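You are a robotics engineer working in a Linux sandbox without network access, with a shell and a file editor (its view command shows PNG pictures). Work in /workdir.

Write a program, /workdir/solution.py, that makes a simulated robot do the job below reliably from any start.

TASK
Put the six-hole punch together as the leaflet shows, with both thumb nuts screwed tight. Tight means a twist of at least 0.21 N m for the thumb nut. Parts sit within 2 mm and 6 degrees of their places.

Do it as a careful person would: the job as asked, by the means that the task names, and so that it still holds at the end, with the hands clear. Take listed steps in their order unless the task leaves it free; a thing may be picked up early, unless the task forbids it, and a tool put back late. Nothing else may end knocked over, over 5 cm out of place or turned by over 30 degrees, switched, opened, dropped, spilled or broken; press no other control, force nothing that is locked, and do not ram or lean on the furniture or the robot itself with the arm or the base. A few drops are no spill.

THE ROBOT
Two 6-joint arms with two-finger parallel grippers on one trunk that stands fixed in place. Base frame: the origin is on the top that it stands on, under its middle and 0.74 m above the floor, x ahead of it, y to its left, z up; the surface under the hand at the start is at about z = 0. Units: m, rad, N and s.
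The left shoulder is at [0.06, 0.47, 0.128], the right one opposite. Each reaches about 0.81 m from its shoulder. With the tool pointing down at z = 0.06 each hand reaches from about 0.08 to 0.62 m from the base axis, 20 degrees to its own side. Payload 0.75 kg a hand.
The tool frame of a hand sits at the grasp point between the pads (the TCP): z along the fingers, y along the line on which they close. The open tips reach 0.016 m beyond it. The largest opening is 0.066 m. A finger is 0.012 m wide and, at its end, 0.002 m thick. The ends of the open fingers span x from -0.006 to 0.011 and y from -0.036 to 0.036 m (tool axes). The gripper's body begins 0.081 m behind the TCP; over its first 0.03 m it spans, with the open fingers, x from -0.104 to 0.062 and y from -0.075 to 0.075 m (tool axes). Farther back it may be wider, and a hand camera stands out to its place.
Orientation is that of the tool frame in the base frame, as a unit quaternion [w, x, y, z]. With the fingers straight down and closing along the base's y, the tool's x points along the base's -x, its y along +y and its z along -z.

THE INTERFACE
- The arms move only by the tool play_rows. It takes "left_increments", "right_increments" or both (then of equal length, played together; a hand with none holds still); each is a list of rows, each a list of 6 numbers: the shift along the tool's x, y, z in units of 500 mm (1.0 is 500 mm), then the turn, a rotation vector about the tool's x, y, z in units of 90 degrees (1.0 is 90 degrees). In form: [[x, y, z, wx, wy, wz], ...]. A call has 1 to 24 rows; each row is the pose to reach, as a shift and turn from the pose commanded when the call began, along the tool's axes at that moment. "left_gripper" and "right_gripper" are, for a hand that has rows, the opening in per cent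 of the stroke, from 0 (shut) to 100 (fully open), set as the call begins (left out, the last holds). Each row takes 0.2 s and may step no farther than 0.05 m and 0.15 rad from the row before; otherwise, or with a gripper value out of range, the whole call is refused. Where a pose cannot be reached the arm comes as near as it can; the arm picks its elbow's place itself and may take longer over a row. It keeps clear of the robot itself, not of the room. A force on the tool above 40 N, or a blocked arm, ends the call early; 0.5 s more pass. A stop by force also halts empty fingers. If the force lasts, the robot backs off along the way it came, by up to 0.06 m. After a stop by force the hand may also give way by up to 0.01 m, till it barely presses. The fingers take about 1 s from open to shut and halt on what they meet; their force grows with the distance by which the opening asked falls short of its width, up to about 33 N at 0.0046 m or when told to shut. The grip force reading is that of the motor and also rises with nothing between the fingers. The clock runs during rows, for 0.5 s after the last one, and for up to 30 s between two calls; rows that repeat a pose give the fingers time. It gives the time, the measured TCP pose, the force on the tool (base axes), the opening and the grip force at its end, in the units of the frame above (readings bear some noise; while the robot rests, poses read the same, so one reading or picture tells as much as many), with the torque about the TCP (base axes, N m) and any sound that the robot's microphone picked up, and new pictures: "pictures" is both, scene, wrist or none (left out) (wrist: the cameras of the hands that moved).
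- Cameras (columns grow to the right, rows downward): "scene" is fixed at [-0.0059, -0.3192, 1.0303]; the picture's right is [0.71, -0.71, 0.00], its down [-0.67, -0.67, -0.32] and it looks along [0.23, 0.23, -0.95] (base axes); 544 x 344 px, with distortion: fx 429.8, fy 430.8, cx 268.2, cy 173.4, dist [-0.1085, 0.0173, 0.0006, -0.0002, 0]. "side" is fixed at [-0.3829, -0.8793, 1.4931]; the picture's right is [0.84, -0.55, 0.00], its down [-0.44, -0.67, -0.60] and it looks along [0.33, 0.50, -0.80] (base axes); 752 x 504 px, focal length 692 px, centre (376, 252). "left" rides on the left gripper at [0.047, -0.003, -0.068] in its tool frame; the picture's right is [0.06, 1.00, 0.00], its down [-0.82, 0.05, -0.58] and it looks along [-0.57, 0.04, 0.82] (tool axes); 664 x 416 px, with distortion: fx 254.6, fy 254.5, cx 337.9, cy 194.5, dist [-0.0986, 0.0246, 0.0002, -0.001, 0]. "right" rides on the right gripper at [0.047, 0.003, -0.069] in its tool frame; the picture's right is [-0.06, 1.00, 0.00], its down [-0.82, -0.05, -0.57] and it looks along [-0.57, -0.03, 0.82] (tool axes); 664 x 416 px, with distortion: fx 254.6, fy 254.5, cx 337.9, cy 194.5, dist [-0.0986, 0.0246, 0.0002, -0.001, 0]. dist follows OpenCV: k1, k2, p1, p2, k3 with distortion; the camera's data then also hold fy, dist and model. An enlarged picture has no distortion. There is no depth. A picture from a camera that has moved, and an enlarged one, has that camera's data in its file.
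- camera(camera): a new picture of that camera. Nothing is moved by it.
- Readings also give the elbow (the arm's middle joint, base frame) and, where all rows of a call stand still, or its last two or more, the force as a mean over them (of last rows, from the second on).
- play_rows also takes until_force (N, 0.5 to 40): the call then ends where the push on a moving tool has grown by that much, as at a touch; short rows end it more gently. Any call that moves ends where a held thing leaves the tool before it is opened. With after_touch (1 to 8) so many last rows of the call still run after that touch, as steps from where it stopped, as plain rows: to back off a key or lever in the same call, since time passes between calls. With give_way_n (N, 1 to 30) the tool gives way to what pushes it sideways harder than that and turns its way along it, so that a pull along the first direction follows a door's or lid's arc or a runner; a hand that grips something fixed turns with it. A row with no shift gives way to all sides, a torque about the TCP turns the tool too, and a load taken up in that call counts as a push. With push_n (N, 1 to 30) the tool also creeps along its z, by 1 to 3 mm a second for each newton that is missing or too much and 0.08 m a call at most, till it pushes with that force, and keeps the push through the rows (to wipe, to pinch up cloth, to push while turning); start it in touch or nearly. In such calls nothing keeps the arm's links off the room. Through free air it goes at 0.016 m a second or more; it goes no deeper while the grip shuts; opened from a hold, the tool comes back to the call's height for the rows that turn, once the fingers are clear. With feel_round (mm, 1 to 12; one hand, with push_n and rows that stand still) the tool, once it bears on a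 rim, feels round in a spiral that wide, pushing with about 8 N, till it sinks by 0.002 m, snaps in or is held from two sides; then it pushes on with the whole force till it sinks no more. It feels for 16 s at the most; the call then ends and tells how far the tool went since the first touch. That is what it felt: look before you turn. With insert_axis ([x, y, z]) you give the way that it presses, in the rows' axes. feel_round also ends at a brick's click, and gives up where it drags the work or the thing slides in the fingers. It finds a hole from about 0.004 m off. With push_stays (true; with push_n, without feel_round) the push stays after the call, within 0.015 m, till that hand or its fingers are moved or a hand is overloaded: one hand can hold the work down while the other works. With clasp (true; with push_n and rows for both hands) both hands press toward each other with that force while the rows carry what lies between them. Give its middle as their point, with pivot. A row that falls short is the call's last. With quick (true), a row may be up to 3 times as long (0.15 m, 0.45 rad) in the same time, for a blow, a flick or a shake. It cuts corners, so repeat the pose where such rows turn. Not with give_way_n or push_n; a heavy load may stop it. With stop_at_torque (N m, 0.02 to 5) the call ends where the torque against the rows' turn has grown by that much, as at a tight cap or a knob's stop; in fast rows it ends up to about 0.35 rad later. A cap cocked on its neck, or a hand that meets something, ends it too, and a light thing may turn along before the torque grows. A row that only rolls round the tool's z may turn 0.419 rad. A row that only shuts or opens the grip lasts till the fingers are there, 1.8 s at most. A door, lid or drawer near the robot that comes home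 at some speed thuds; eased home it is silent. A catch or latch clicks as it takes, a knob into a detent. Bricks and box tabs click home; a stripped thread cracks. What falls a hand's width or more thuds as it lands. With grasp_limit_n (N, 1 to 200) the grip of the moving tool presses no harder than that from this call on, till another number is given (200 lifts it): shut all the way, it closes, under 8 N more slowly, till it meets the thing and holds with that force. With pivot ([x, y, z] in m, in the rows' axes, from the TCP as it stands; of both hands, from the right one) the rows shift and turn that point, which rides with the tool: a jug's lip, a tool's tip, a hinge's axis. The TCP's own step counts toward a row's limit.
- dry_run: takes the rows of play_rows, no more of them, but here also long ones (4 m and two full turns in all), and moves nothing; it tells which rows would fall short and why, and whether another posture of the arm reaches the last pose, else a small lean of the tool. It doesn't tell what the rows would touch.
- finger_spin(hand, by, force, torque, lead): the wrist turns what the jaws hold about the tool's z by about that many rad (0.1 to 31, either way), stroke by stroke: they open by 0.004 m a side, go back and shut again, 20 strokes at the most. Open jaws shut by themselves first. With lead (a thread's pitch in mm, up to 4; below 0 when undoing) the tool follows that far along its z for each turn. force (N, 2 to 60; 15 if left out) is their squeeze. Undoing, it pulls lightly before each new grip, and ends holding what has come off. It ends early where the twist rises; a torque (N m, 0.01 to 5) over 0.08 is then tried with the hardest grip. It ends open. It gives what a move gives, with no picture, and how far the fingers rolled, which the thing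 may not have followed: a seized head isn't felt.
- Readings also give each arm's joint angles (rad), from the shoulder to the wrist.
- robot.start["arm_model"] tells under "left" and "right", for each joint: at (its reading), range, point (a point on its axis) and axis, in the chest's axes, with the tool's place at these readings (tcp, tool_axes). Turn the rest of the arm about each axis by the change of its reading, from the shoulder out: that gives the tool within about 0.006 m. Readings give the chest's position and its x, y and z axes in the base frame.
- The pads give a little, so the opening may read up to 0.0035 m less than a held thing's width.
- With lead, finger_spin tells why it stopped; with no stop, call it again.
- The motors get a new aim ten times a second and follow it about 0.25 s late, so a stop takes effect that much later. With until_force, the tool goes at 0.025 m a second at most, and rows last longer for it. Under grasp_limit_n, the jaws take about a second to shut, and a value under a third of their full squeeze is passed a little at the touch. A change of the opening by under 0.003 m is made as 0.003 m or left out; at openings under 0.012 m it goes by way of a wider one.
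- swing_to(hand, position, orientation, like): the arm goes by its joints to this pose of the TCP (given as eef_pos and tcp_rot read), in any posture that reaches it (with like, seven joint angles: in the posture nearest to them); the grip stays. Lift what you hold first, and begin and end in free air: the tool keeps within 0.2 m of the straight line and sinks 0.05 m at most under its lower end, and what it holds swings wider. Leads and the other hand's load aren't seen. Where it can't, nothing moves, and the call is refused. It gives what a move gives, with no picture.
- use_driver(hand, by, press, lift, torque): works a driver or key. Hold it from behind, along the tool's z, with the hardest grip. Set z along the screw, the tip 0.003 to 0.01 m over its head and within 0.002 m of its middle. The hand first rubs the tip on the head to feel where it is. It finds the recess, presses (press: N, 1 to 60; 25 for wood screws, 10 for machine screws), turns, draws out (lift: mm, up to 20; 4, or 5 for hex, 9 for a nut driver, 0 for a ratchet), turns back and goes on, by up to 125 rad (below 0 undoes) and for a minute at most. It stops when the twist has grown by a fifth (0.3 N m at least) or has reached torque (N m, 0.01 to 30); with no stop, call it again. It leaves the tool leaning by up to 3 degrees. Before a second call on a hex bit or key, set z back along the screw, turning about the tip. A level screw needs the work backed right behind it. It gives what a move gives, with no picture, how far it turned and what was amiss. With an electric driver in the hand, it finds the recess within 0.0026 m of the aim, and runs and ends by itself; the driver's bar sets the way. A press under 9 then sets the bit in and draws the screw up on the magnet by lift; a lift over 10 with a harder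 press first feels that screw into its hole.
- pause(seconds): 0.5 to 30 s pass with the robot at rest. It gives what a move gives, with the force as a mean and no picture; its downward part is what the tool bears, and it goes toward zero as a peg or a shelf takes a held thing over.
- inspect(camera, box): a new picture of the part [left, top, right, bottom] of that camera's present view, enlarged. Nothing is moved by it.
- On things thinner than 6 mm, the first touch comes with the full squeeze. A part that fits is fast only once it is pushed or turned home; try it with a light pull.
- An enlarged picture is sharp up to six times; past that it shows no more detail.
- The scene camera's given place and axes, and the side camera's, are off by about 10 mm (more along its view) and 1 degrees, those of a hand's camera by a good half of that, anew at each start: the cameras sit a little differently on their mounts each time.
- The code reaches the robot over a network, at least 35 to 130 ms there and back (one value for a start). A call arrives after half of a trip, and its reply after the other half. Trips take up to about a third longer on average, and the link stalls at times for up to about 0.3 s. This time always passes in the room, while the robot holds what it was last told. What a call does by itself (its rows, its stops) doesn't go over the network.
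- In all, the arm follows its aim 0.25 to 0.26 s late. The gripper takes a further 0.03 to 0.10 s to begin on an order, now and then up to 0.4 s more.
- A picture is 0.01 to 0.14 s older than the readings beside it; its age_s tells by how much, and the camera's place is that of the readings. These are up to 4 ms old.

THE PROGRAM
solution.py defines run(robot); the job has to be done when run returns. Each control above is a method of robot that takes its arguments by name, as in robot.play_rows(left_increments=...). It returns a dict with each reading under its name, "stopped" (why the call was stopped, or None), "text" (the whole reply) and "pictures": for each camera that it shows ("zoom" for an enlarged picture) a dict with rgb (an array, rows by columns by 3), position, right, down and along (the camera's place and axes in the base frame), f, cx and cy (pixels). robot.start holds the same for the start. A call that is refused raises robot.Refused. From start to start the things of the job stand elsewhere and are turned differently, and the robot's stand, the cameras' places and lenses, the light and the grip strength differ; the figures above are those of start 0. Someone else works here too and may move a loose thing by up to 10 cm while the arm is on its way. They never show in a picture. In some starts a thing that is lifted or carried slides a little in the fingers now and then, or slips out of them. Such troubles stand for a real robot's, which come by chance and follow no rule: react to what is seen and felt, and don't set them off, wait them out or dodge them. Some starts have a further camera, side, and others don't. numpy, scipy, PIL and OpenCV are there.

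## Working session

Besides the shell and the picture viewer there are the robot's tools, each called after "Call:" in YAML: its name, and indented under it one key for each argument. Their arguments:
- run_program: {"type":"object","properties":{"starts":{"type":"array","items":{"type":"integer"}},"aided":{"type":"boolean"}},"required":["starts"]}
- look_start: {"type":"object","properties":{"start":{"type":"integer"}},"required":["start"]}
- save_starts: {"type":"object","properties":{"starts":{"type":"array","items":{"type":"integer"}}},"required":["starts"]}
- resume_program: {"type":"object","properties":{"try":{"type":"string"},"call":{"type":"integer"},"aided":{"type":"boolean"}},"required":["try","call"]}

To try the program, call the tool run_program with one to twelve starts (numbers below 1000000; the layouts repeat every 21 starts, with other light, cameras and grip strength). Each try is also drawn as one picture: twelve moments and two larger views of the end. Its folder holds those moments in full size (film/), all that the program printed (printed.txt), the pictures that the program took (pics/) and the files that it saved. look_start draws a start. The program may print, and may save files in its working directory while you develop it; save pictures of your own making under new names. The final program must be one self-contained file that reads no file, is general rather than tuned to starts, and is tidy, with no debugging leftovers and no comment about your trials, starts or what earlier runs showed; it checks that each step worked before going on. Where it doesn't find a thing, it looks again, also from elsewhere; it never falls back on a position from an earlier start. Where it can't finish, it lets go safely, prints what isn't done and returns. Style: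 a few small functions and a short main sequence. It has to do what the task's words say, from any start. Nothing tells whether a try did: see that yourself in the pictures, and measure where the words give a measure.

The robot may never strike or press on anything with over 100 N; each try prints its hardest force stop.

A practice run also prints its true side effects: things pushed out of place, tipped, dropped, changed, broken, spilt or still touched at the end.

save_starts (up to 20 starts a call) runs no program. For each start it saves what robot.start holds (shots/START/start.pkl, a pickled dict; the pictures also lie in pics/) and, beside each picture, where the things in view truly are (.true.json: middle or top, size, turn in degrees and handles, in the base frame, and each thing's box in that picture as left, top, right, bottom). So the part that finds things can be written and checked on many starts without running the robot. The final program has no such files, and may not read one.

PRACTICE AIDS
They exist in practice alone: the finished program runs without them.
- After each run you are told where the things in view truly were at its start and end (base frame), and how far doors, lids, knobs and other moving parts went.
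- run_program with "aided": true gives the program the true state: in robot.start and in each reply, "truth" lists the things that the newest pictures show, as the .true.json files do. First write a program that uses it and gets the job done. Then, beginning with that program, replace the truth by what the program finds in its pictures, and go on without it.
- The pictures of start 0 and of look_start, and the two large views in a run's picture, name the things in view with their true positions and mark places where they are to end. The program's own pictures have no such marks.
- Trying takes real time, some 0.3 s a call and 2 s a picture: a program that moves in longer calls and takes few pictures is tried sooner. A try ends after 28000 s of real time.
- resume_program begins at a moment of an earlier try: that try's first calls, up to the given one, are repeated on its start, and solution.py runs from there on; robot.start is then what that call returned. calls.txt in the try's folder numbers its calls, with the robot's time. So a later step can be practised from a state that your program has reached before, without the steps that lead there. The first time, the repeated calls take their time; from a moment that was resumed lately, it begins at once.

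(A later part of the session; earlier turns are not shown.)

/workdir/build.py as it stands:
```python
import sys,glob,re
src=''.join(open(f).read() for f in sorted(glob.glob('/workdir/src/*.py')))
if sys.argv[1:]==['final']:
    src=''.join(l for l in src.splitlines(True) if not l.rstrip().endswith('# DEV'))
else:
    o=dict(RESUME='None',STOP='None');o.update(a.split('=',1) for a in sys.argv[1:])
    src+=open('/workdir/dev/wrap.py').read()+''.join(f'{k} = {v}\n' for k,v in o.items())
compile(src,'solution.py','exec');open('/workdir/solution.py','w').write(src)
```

```bash
cd /workdir && wc -l src/*.py dev/wrap.py build.py && cat src/a_geometry.py src/b_vision.py
```

```text
  104 src/a_geometry.py
  200 src/b_vision.py
  166 src/c_parts.py
  136 src/d_arm.py
   96 src/e_scene.py
   55 src/f_calib.py
   69 src/g_plan.py
  142 src/h_bench.py
  151 src/i_job.py
   90 dev/wrap.py
    8 build.py
 1217 total
"""Puts the six-hole punch together with two arms and their hand cameras.

Lengths are in mm and angles in rad; a pose is a 4 x 4 matrix in the base frame.
"""
from copy import copy
from dataclasses import dataclass
from functools import cached_property
from itertools import product

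import cv2
import numpy as np
from numpy.linalg import inv, norm
from scipy.spatial.transform import Rotation

RANDOM = np.random.default_rng(0)
X, Y, Z = np.eye(3)


# ---------------------------------------------------------------- poses

def pose(rotation=np.eye(3), place=(0, 0, 0)):
    T = np.eye(4)
    T[:3, :3], T[:3, 3] = rotation, place
    return T


def shift(x=0, y=0, z=0):
    return pose(place=(x, y, z))


def turn(axis, angle):
    return pose(cv2.Rodrigues(axis * float(angle))[0])


def twist(v):
    return pose(cv2.Rodrigues(np.array(v[3:], float))[0], v[:3])


def untwist(T):
    return np.r_[T[:3, 3], Rotation.from_matrix(T[:3, :3]).as_rotvec()]


def apply(T, points):
    return np.asarray(points) @ T[:3, :3].T + T[:3, 3]


def unit(v):
    return v / (norm(v, axis=-1, keepdims=True) + 1e-12)


def spread(*sigmas):
    return np.diag(np.square(sigmas)).astype(float)


def downward(place, yaw, pitch=0, roll=0):
    """A tool pose with the fingers down; at yaw 0 the camera is on the robot's side of them."""
    return shift(*place) @ turn(Z, yaw) @ turn(Y, np.pi + pitch) @ turn(X, roll)


# ---------------------------------------------------------------- kinematics of one arm, from its shoulder

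UPPER_ARM, FOREARM, HAND = np.array([59.55, 0, 300]), 300, 199.8
JOINT_AXES = (Z, Y, Y, Z, Y, Z)
LINKS = (0 * Z, UPPER_ARM, FOREARM * Z, 0 * Z, 0 * Z, HAND * Z)
LOWEST = np.array([-2.95, -1.7, .42, -2.9, .2, -2.95])
HIGHEST = np.array([2.95, 1.15, 2.95, 2.9, 2.1, 2.95])


def chain(q):
    """The frames at the shoulder and at the end of each link."""
    frames = [np.eye(4)]
    for axis, angle, link in zip(JOINT_AXES, q, LINKS):
        rotation = cv2.Rodrigues(axis * angle)[0]
        frames.append(frames[-1] @ pose(rotation, rotation @ link))
    return frames


def jacobian(q):
    frames = chain(q)
    axes = np.array([f[:3, :3] @ axis for f, axis in zip(frames, JOINT_AXES)])
    levers = [frames[-1][:3, 3] - f[:3, 3] for f in frames[:6]]
    return np.vstack([np.cross(axes, levers).T, axes.T])


def inverse_kinematics(T):
    """Joint angles for a tool pose; not finite where it is out of reach."""
    wrist = T[:3, 3] - HAND * T[:3, 2]
    upper, crank = norm(UPPER_ARM), np.arctan2(UPPER_ARM[0], UPPER_ARM[2])
    cosine = (wrist @ wrist - upper ** 2 - FOREARM ** 2) / (2 * upper * FOREARM)
    if abs(cosine) > 1:
        return np.full(6, np.nan)
    bend = np.arccos(cosine)
    waist = np.arctan2(wrist[1], wrist[0])
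    shoulder = (np.arctan2(norm(wrist[:2]), wrist[2]) - crank
                - np.arctan2(FOREARM * np.sin(bend), upper + FOREARM * cosine))
    M = (turn(Z, waist) @ turn(Y, shoulder + bend + crank)).T @ T
    return np.array([waist, shoulder, bend + crank, np.arctan2(M[1, 2], M[0, 2]),
                     np.arccos(np.clip(M[2, 2], -1, 1)), np.arctan2(M[2, 1], -M[2, 0])])


def allowed(q):
    return bool(np.all((q > LOWEST) & (q < HIGHEST)))


# ---------------------------------------------------------------- pictures

class Picture:
    """A hand camera's picture with the joint angles and the opening at which it was taken."""

    def __init__(self, data, arm):
        self.rgb, self.arm, self.q, self.opening = data["rgb"], arm, arm.q, arm.opening
        self.focal = np.array([data["f"], data.get("fy", data["f"])])
        self.centre = np.array([data["cx"], data["cy"]]) - .5
        self.dist = data.get("dist", np.zeros(5))
        self.size = np.array(self.rgb.shape[1::-1])

    def camera(self):
        return self.arm.tool(self.q) @ self.arm.mount()

    def pixels(self, points):
        """Pixel positions of points given in the camera's frame."""
        xy = points[..., :2] / np.maximum(points[..., 2:], 2)
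        k1, k2, p1, p2 = self.dist[:4]
        r2 = np.minimum(np.sum(xy * xy, -1, keepdims=True), 5)
        xy = xy * (1 + k1 * r2 + k2 * r2 * r2 + 2 * (xy @ [p2, p1])[..., None]) + r2 * [p2, p1]
        return self.centre + self.focal * xy

    def mask(self, outlines):
        """1 where none of these convex bodies (corner points in the camera's frame) hides the view."""
        free = np.ones(self.size[::-1], np.uint8)
        for corners in outlines:
            uv = self.pixels(corners[corners[:, 2] > 2]).clip(-20000, 20000).astype(np.int32)
            if len(uv):
                cv2.fillConvexPoly(free, cv2.convexHull(uv), 0)
        return cv2.erode(free, np.ones((5, 5)), borderValue=0)

    def fingers(self):
        to_camera = inv(self.arm.mount())
        return [apply(to_camera, (part + Y * self.opening / 2) * [1, side, 1])
                for part in FINGER_PARTS for side in (1, -1)]

    def coils_filled(self):
        """A copy that shows green springs as solid green, and nothing else."""
        green = ramp(cv2.GaussianBlur(self.logarithmic(), (0, 0), .7) @ GREEN.astype(np.float32), .05, .3)
        gap = 1 + 2 * int(self.focal[0] / 90 + 1)
        green = cv2.morphologyEx(green, cv2.MORPH_CLOSE, cv2.getStructuringElement(cv2.MORPH_ELLIPSE, (gap, gap)))
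        filled = copy(self)
        filled.rgb = np.uint8(100 + green[..., None] * [-50, 50, 0])
        return filled

    def logarithmic(self):
        return np.log(self.rgb.astype(np.float32) + 12)

    def linear(self):
        return cv2.GaussianBlur((self.rgb.astype(np.float32) / 255) ** 1.5, (0, 0), .7)


def ramp(values, low, high):
    return np.clip((values - low) / (high - low), 0, 1)


def sample(image, uv):
    uv = uv.astype(np.float32)
    return cv2.remap(image, uv[..., 0], uv[..., 1], cv2.INTER_LINEAR, borderMode=cv2.BORDER_REPLICATE)


# ---------------------------------------------------------------- edge models
# A model gives, for an eye point in the part's frame, rows of [point, tangent, colour]: seen from
# the eye, that colour is stronger on the left of the tangent than on its right. ANY suits bare steel.

LIGHT, COOL, ANY = np.array([.33, .33, .33]), np.array([-1., 0, 1]), np.zeros(3)
RED, GREEN, YELLOW = np.array([1., -1, 0]), np.array([-.8, 1, -.2]), np.array([.2, .6, -1.2])


def line(a, b, colour, count):
    a, b = np.array(a, float), np.array(b, float)
    steps = (np.arange(count)[:, None] + .5) / count
    return np.c_[a + (b - a) * steps, np.tile(np.r_[unit(b - a), colour], (count, 1))]


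def arc(centre, radius, colour, count, middle=0, half=np.pi):
    a = middle + half * (2 * np.arange(count) + 1 - count) / count
    return np.c_[centre + radius * np.c_[np.cos(a), np.sin(a), 0 * a],
                 -np.sin(a), np.cos(a), 0 * a, np.tile(colour, (count, 1))]


def block(eye, length, width, bottom, top, colour):
    """The outline of a box: the lower edges of the sides that face the eye, the upper ones of the others."""
    corners = np.array([[-1, -1, 0], [1, -1, 0], [1, 1, 0], [-1, 1, 0]]) * [length / 2, width / 2, 0]
    edges = []
    for a, b in zip(corners, np.roll(corners, -1, 0)):
        level = Z * (bottom if (eye - a) @ (a + b) > 0 else top)
        edges.append(line(a + level, b + level, colour, 4 + int(norm(b - a) / 8)))
    return np.vstack(edges)


def tube(eye, radius, bottom, top, colour, ends=(True, True)):
    """The outline of a cylinder on the z axis."""
    middle, half = np.arctan2(eye[1], eye[0]), np.arccos(min(1, radius / norm(eye[:2])))
    left, right = (radius * np.array([np.cos(a), np.sin(a), 0]) for a in (middle - half, middle + half))
    count = int(half * min(top - bottom, 16) / 2)
    edges = [line(right + Z * bottom, right + Z * top, colour, count), line(left + Z * top, left + Z * bottom, colour, count)]
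    for z, facing, way, shown in ((bottom, eye[2] < bottom, 1, ends[0]), (top, eye[2] > top, -1, ends[1])):
        side, span = (middle + np.pi, np.pi - half) if facing else (middle, half)
        edges.append(arc(Z * z, radius, colour * (-way if facing else way), int(span * 7) * shown, side, span))
    return np.vstack(edges)


def holes(places, z, radius, count=10):
    return np.vstack([arc([x, 0, z], radius, -LIGHT, count) for x in places])


@dataclass
class Fit:
    pose: np.ndarray
    information: np.ndarray
    quality: float


class Edges:
    """A model's edge points as one picture should show them, with their derivatives by the part's pose."""

    def __init__(self, picture, model, T, free):
        T = inv(picture.camera()) @ T
        edges = model(inv(T)[:3, 3])
        uv = picture.pixels(apply(T, edges[:, :3]))
        column, row = uv.clip(0, picture.size - 1).astype(int).T
        seen = free[row, column] > 0
        self.points, self.uv, self.colour, self.hidden = edges[seen, :3], uv[seen], edges[seen, 6:], np.sum(~seen)
        moved = [self.points + .01 * d for d in (X, Y, Z)]
        by_shift = np.stack([picture.pixels(apply(T, m)) - self.uv for m in moved], -1) / .01
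        self.tangent = unit(np.einsum("nkp,np->nk", by_shift, edges[seen, 3:6]))
        self.normal = self.tangent @ [[0, 1], [-1, 0]]
        self.motion = np.concatenate([by_shift, np.cross(self.points[:, None], by_shift)], -1)
        self.tolerance = 1 + .08 * picture.focal[0] / norm(apply(T, self.points), axis=1)
        self.slope = np.einsum("nk,nkp->np", self.normal, self.motion)

    def scatter(self, covariance):
        return np.sqrt(np.mean(np.einsum("np,pq,nq->n", self.slope, covariance, self.slope)))

    def agreement(self, image, twists, blur):
        """How well the blurred picture's gradients agree with the edges, for each of many small moves."""
        colours, which = np.unique(self.colour, axis=0, return_inverse=True)
        image = cv2.GaussianBlur(image, (0, 0), blur) @ np.float32([c if c.any() else LIGHT for c in colours]).T
        down, right = np.gradient(image, axis=(0, 1))
        uv = np.rint(self.uv + np.moveaxis(self.motion @ twists.T, -1, 0)).astype(int)
        at = uv[..., 1].clip(0, len(image) - 1), uv[..., 0].clip(0, image.shape[1] - 1), which.ravel()
        score = np.tanh(-14 * blur * (right[at] * self.normal[:, 0] + down[at] * self.normal[:, 1]))
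        return np.where(self.colour.any(1), score, abs(score)).sum(1)

    def offsets(self, image, reach):
        """The distance along each normal to the nearest clear edge in the picture, and whether there is one."""
        steps = np.arange(-reach - 1.5, reach + 1.6, .5)
        path = self.uv[:, None] + self.normal[:, None] * steps[:, None]
        profile = sum(sample(image, path + k * self.tangent[:, None]) for k in (-.8, 0, .8)) / 3
        change = (profile[:, :-2] - profile[:, 2:]) / (profile.mean((1, 2), keepdims=True) + .04)
        fall = np.where(self.colour.any(1)[:, None], np.einsum("nsc,nc->ns", change, self.colour), norm(change, axis=2) * .4)
        before, here, after, steps = fall[:, :-2], fall[:, 1:-1], fall[:, 2:], steps[2:-2]
        peaks = np.where((here >= before) & (here > after), here, 0)
        best = np.arange(len(fall)), np.argmax(peaks * np.exp(-.5 * (steps / reach) ** 2), 1)
        fine = (before[best] - after[best]) / (before[best] - 2 * here[best] + after[best] - 1e-9)
        return steps[best[1]] + .25 * fine.clip(-1, 1), peaks[best] > .025


def rough_fit(views, model, T, covariance):
    """Random search, from a blurred picture to a sharp one."""
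    images = [picture.logarithmic() for picture, _ in views]
    for _ in range(7):
        seen = [(Edges(picture, model, T, free), image) for (picture, free), image in zip(views, images)]
        seen = [(edges, image) for edges, image in seen if len(edges.uv)]
        scatter = max([edges.scatter(covariance) for edges, _ in seen], default=0)
        if scatter < 1.2:
            break
        twists = RANDOM.multivariate_normal(np.zeros(6), covariance, 1500)
        scores = sum(edges.agreement(image, twists, np.clip(scatter / 3, 1.2, 7)) for edges, image in seen)
        best = twists[np.argsort(-scores)[:24]]
        T, covariance = T @ twist(best[:5].mean(0)), np.cov(best.T) + covariance / 25
    return T


def fine_fit(views, model, T, guess, prior):
    images = [picture.linear() for picture, _ in views]
    for reach in (4.5, 3.5, 3, 2.5, 2, 2):
        information, pull, matches = np.zeros((6, 6)), prior @ untwist(inv(T) @ guess), []
        for (picture, free), image in zip(views, images):
            edges = Edges(picture, model, T, free)
            if len(edges.uv):
                offset, found = edges.offsets(image, round(reach * np.median(edges.tolerance)))
                misfit = offset / edges.tolerance
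                weighted = edges.slope.T * found / (1 + (2.5 * misfit / reach) ** 2) ** 2 / (.7 * edges.tolerance) ** 2
                information, pull = information + weighted @ edges.slope, pull + weighted @ offset
                matches.extend(found & (abs(misfit) < 1))
        T = T @ twist(np.linalg.solve(information + prior, pull))
    return Fit(T, information, np.sum(matches) / (len(matches) + 8))


def fit(pictures, model, guess, covariance, hidden_by=Picture.fingers, tries=3):
    """The pose near a guess at which a model's edges best match the pictures."""
    views, fits = [(picture, picture.mask(hidden_by(picture))) for picture in pictures], []
    while len(fits) < tries and all(f.quality < .8 for f in fits):
        fits.append(fine_fit(views, model, rough_fit(views, model, guess, covariance), guess, inv(covariance)))
    return max(fits, key=lambda f: f.quality)
```

```bash
cd /workdir && cat src/c_parts.py src/d_arm.py
```

```text
# ---------------------------------------------------------------- the gripper

# Convex pieces that cover one finger in the pictures; in the tool frame, y counted outward from its pad.
FINGER_PARTS = [np.array([[6.5, -.7, 17], [-3, -.7, 17], [10.5, 4, 13], [14.5, 14, -8], [14.5, -.5, -8],
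                          [-17, 2, -22], [-17, 20, -22]]),
                np.array([[14.5, 14, -8], [14.5, 0, -8], [-17, 2, -22], [-22, 0, -60], [24, 30, -50],
                          [24, 45, -40], [16, 45, -22]])]
PINCH = np.array([2, 0, 11])


def finger_edges(opening):
    edges = []
    for a, b in (((5, 0, 16.1), (-1, -.1, 16)), ((-2.63, .22, 13), (-14.5, 3.55, -20)),
                 ((13.12, 12.59, -8), (9.17, 3.62, 12))):
        a, b = a + Y * opening / 2, b + Y * opening / 2
        edges += [line(a, b, COOL / 2 - LIGHT, 20), line(b * [1, -1, 1], a * [1, -1, 1], COOL / 2 - LIGHT, 20)]
    return np.vstack(edges)


def gripper_balls(opening):
    """Rows of [centre, radius] that cover the fingers, the camera, the body and the wrist."""
    balls = []
    for back in (0, 3, 7, 12, 18, 25, 33, 42, 52, 63, 75):
        front, rear = min(5 + back, 8.4 + .2 * back), -1 - .38 * back
        balls += [(x, side * (opening / 2 + y), 16 - back, .04 * back) for x in np.linspace(rear, front, 3)
                  for y in np.linspace(0, 2 + .44 * back, 2 + back // 20) for side in (1, -1)]
    balls += [(x, y, z, 8) for x, z in ((57, -63), (44, -72), (64, -74)) for y in (-16, 0, 16)]
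    balls += [(x, y, -89, 10) for x in np.linspace(-98, 56, 12) for y in np.linspace(-69, 69, 11)]
    balls += [(x, y, -112, 15) for x, y in product((-92, -55, -18, 16, 50), (-63, -21, 21, 63))]
    return np.array(balls + [(0, 0, z, 55) for z in (-150, -200)])


# ---------------------------------------------------------------- the things

STUDS, POSTS = (-126, 126), (-83, 83)
PUNCHES = (-63.5, -44.5, -25.5, 25.5, 44.5, 63.5)
BOARD_SPOTS = list(product((0, 50), (-45, 0, 45)))
LEAN = turn(Y, np.radians(-60))


@dataclass(eq=False)
class Solid:
    """A box, or with a radius a cylinder, that stands upright in its frame."""
    frame: np.ndarray
    half: np.ndarray
    radius: float = 0

    @cached_property
    def bounds(self):
        return self.corners().min(0), self.corners().max(0)

    def moved(self, T):
        return Solid(T @ self.frame, self.half, self.radius)

    def distance(self, points):
        beyond = abs(apply(inv(self.frame), points)) - self.half
        across = norm(np.maximum(beyond[..., :2], 0), axis=-1) + np.minimum(beyond[..., :2].max(-1), 0) - self.radius
        return np.hypot(np.maximum(across, 0), np.maximum(beyond[..., 2], 0)) + np.minimum(np.maximum(across, beyond[..., 2]), 0)

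    def corners(self):
        rim = (arc(0 * Z, self.radius, ANY, 16)[:, :2] if self.radius else
               self.half[:2] * list(product(np.linspace(-1, 1, 2 + int(self.half[0] / 10)), (-1, 1))))
        return apply(self.frame, [(*xy, z) for xy in rim for z in (-self.half[2], self.half[2])])


def box(length, width, bottom, top, x=0):
    return Solid(shift(x, 0, (bottom + top) / 2), np.array([length, width, top - bottom]) / 2)


def cylinder(radius, bottom, top, x=0, y=0):
    return Solid(shift(x, y, (bottom + top) / 2), Z * (top - bottom) / 2, radius)


@dataclass(eq=False)
class Kind:
    """A sort of thing. Its frame lies in the middle of its underside, x along a bar and z along a round part."""
    name: str
    solids: list
    edges: callable
    likeness: callable
    spot: tuple      # length, width and height of what shows from above; a round spot has no length
    grip: tuple = ()  # width between the pads, and height of the pinch

    @property
    def round(self):
        return self.spot[0] == 0


def grey(cool, green, light):
    return ramp(cool, .15, .3) * ramp(cool, .85, .65)


def steel(cool, green, light):
    return ramp(cool, .05, .45) * ramp(green, .12, .06)


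def red(cool, green, light):
    return ramp(green, -.12, -.25)


def pale_wood(cool, green, light):
    return ramp(light, 0, .3) * ramp(green, 0, .03)


FOOT = Kind("foot", [box(310, 86, 0, 16), *(cylinder(4, 16, 58, x) for x in STUDS)],
            lambda eye: np.vstack([block(eye, 309, 85, 1.5, 15.1, COOL), block(eye, 145, 9, 16, 16, -LIGHT)]),
            grey, (310, 86, 16))
DIE = Kind("die plate", [box(284, 30, 0, 6)],
           lambda eye: np.vstack([block(eye, 284, 30.1, 6, 6, (COOL + LIGHT) / 2), holes(STUDS, 6, 4.2, 14), holes(PUNCHES, 6, 2.6)]),
           grey, (284, 30, 14), (30, 5.5))
GUIDE = Kind("guide bar", [box(284, 30, 0, 14), *(cylinder(4, 14, 59, x) for x in POSTS)],
             lambda eye: np.vstack([block(eye, 284, 29.8, .1, 13.9, COOL), holes(STUDS, 14, 4.4, 14), holes(PUNCHES, 11, 2.9)]),
             lambda cool, green, light: ramp(cool, .65, .9), (284, 30, 20), (30, 6.5))
PRESS = Kind("press bar", [box(190, 26, 0, 12), cylinder(20, 12, 35)],
             lambda eye: np.vstack([block(eye, 190, 25.8, .2, 11.8, RED), holes(POSTS, 12, 4.5, 14)]),
             red, (190, 26, 18), (40, 26))
COLLAR = Kind("spacer collar", [cylinder(11, 0, 8)],
              lambda eye: np.vstack([arc(Z * 8, 11, (COOL + LIGHT) / 2, 36), holes([0], 8, 4.4, 18)]),
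              steel, (0, 22, 8), (22, 6.5))
NUT = Kind("thumb nut", [cylinder(14, 0, 14)],
           lambda eye: np.vstack([tube(eye, 13.6, 0, 14, YELLOW), holes([0], 14, 3.9, 18)]),
           lambda cool, green, light: ramp(cool, -.2, -.4) * ramp(green, -.05, .05), (0, 28, 10), (28, 9))
SPRING = Kind("spring", [cylinder(6.5, 0, 20)], lambda eye: tube(eye, 6.25, .7, 19.3, GREEN),
              lambda cool, green, light: ramp(green, .1, .25) * ramp(cool, -.2, 0), (0, 14, 10), (13, 13))
PIN = Kind("pin", [cylinder(7, 30, 40), cylinder(2.6, 0, 30)], lambda eye: arc(Z * 40, 6.4, COOL * .7 + LIGHT * .3, 32),
           steel, (0, 13, 40), (14, 35))
PEG_BOARD = Kind("peg board", [box(150, 140, 0, 6), box(95, 140, 0, 10, 27.5), cylinder(3.5, 0, 12, -51, -35),
                               *(cylinder(3.5, 0, 17, *spot) for spot in BOARD_SPOTS)],
                 lambda eye: block(eye, 150, 140, 6, 8, LIGHT), pale_wood, (150, 140, 8))
PIN_BLOCK = Kind("pin block", [box(150, 140, 0, 6), box(95, 140, 0, 22, 27.5), cylinder(3.5, 0, 12, -51, 35)],
                 lambda eye: np.vstack([block(eye - X * 27.5, 95, 140, 22, 22, LIGHT) + 27.5 * np.eye(9)[0],
                                        *(arc([*spot, 22], 3.2, -LIGHT, 10) for spot in BOARD_SPOTS)]),
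                 pale_wood, (150, 140, 14))


def leaflet_edges(eye):
    """The dark panel with the view from above, and the red bar in it."""
    edges = np.vstack([block(eye, 50, 183, 0, 0, -LIGHT), block(eye, 15, 112, 0, 0, RED)])
    return np.c_[apply(LEAN @ shift(52.5), edges[:, :3]) - X * 26, apply(LEAN, edges[:, 3:6]), edges[:, 6:]]


LEAFLET = Kind("leaflet", [box(400, 424, -200, 1, 200).moved(shift(-26, 101) @ LEAN)], leaflet_edges,
               red, (112, 16, 45))

ROBOT_BODY = [cylinder(52, 0, 42), cylinder(47, 0, 75), cylinder(32, 0, 120), cylinder(18, 0, 900),
              *(cylinder(radius, 0, top, 60, y) for y in (470, -470) for radius, top in ((110, 10), (82, 48), (64, 170))),
              *(box(160, 110, 0, 75, -40).moved(shift(y=y)) for y in (470, -470))]


@dataclass(eq=False)
class Thing:
    kind: Kind
    pose: np.ndarray
    fitted: bool = False

    @property
    def upright(self):
        return self.pose[2, 2] > .7

    def solids(self):
        return [solid.moved(self.pose) for solid in self.kind.solids]

    def corners(self):
        return np.vstack([solid.corners() for solid in self.solids()])


# ---------------------------------------------------------------- an arm

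ERROR_SIGMAS = np.r_[.03, .02, .02, .07, .03, .05, 6, 6, 6, .012, .012, .012, 2.5, 2.5, 2.5, .003, .003, .003]
ROW_UNITS = np.r_[500, 500, 500, np.full(3, np.pi / 2)]
SOFTNESS = np.array([.7, .7, 1.5, 2.5, 2.5, 2.5]) / 1000


class Setback(Exception):
    """Something did not go as planned."""


def slack(q):
    """How far each joint sags from its command, and how far round that its friction holds it."""
    elbow, wrist = (frame[:2, 3] @ [np.cos(q[0]), np.sin(q[0])] for frame in chain(q)[2:4])
    sag = .003 + 18e-6 * elbow + 35e-6 * wrist
    return np.array([0, sag, .005, 0, .001, 0]), np.array([.003, .8 * sag, .007, .0035, .0035, .004])


def between(a, b, step=40):
    """Joint angles from a on to b, so many that the tool moves by a step at most from one to the next."""
    motions = np.array([jacobian(a + (b - a) * t) @ (b - a) for t in np.linspace(0, 1, 5)])
    count = int(max(norm(motions[:, :3], axis=1).max(), norm(motions[:, 3:], axis=1).max() * 320) / step) + 1
    return [a + (b - a) * (k + 1) / count for k in range(count)]


class Arm:
    """One arm. Its errors are six joint offsets, the twist of its camera's mount and that of its base."""

    def __init__(self, robot, side):
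        self.robot, self.side = robot, side
        self.sign = 1 if side == "left" else -1
        self.shoulder = shift(60, 470 * self.sign, 128)
        self.errors = np.zeros(18)
        self.read(robot.start)
        self.command = self.q
        data = robot.start["pictures"][side]
        self.lens = Picture(data, self)
        camera = pose(np.c_[data["right"], data["down"], data["along"]], np.array(data["position"]) * 1000)
        self.given_mount = twist(untwist(inv(self.tool(self.q)) @ camera))

    def tool(self, q):
        return self.shoulder @ twist(self.errors[12:]) @ chain(q + self.errors[:6])[-1]

    def mount(self):
        return self.given_mount @ twist(self.errors[6:12])

    def joints(self, T):
        return inverse_kinematics(inv(self.shoulder @ twist(self.errors[12:])) @ T) - self.errors[:6]

    def read(self, reply):
        """Takes in a reply; the coarse joint readings are refined by the finer pose reading."""
        self.opening = reply[self.side + "_grip_width"] * 1000
        angles = np.array(reply[self.side + "_joint angles"])[[0, 1, 3, 4, 5, 6]]
        q = angles * [-self.sign, 1, 1, -self.sign, 1, -self.sign]
        T = self.shoulder @ chain(q)[-1]
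        rotation = Rotation.from_quat(np.roll(reply[self.side + "_tcp_rot"], -1))
        gap = np.r_[np.array(reply[self.side + "_eef_pos"]) * 1000 - T[:3, 3],
                    (rotation * Rotation.from_matrix(T[:3, :3].T)).as_rotvec()]
        weights = 1 / np.r_[.05, .05, .05, 8e-4, 8e-4, 8e-4]
        rows = np.vstack([jacobian(q) * weights[:, None], np.eye(6) / 6e-4])
        self.q = q + np.linalg.lstsq(rows, np.r_[gap * weights, np.zeros(6)], rcond=None)[0]
        return reply

    def play(self, commands, opening=None, step=40, **options):
        """Commands these joint angles one after the other."""
        path = [q for a, b in zip([self.command, *commands], commands) for q in between(a, b, step)]
        if opening is not None:
            options[self.side + "_gripper"] = float(np.clip(opening / .66, 0, 100))
        for piece in (path[k:k + 20] for k in range(0, len(path), 20)):
            origin = inv(chain(self.command)[-1])
            options[self.side + "_increments"] = [(untwist(origin @ chain(q)[-1]) / ROW_UNITS).tolist() for q in piece]
            stopped = self.read(self.robot.play_rows(**options))["stopped"]
            self.command = piece[-1]
            if stopped:
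                self.swing(self.q - slack(self.q)[0])
                raise Setback(f"the {self.side} arm was stopped: {stopped}")

    def swing(self, command):
        """Gives the command outright, where rows give it only as a change."""
        T = self.shoulder @ chain(command)[-1]
        like = np.insert(command * [-self.sign, 1, 1, -self.sign, 1, -self.sign], 2, 0)
        self.read(self.robot.swing_to(hand=self.side, position=(T[:3, 3] / 1000).tolist(), like=like.tolist(),
                                      orientation=np.roll(Rotation.from_matrix(T[:3, :3]).as_quat(), 1).tolist()))
        self.command = command

    def follow(self, goals, extra=0, **options):
        """Goes through joint goals, leading each joint by its friction, and rests without that lead."""
        commands = []
        for last, goal in zip([self.q, *goals], goals):
            sag, friction = slack(goal)
            lead = friction * np.tanh((goal - last) / SOFTNESS) + extra - sag
            commands += [last + lead, goal + lead]
        self.play([*commands, commands[-1], commands[-1], goal - sag], **options)

    def glide(self, T, step=8, **options):
        """Moves the tool along a straight line."""
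        start = self.tool(self.q)
        way = untwist(inv(start) @ T)
        count = 1 + int(norm(way[:3]) / 20)
        goals = [self.joints(start @ twist(way * (k + 1) / count)) for k in range(count)]
        if not np.isfinite(goals).all():
            raise Setback("a pose is out of reach")
        self.follow(goals, step=step, **options)

    def settle(self, T, tolerances, point=PINCH, hovering=False):
        """Nudges the joints till a point of the tool is where pose T has it; a hovering shoulder is left as it is."""
        goal, extra = self.joints(T), np.zeros((2, 6))
        motion = jacobian(goal)
        motion[:3] += np.cross(motion[3:].T, T[:3, :3] @ point).T
        motion = motion / np.array(tolerances)[:, None]
        moving = np.array([1, not hovering, 1, 1, 1, 1])
        for _ in range(8):
            before, error = self.q, motion @ ((goal - self.q) * moving)
            if abs(error).max() < 1:
                return
            step = np.linalg.lstsq(np.vstack([motion * moving, np.eye(6) / .004]), np.r_[error, np.zeros(6)], rcond=None)[0]
            way, pushed = (np.int_(step > 0), np.arange(6)), np.tanh(abs(step) / SOFTNESS)
            self.follow([before + step], extra[way] * pushed)
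            extra[way] += .7 * pushed * (before + step - self.q)

    def grip(self, opening, **options):
        self.play([self.command] * 4, opening, **options)

    def look(self, points=None):
        """A picture: of the whole view, or enlarged round these points."""
        if points is None:
            return Picture(self.robot.camera(camera=self.side)["pictures"][self.side], self)
        uv = self.lens.pixels(apply(inv(self.tool(self.q) @ self.mount()), points))
        half = np.clip(max((np.ptp(uv, axis=0) + 40) / self.lens.size), .2, 1) * self.lens.size / 2
        middle = np.clip((uv.min(0) + uv.max(0)) / 2, half, self.lens.size - half)
        return self.zoom(np.r_[middle - half, middle + half])

    def zoom(self, frame):
        return Picture(self.robot.inspect(camera=self.side, box=[int(v) for v in frame])["pictures"]["zoom"], self)
```

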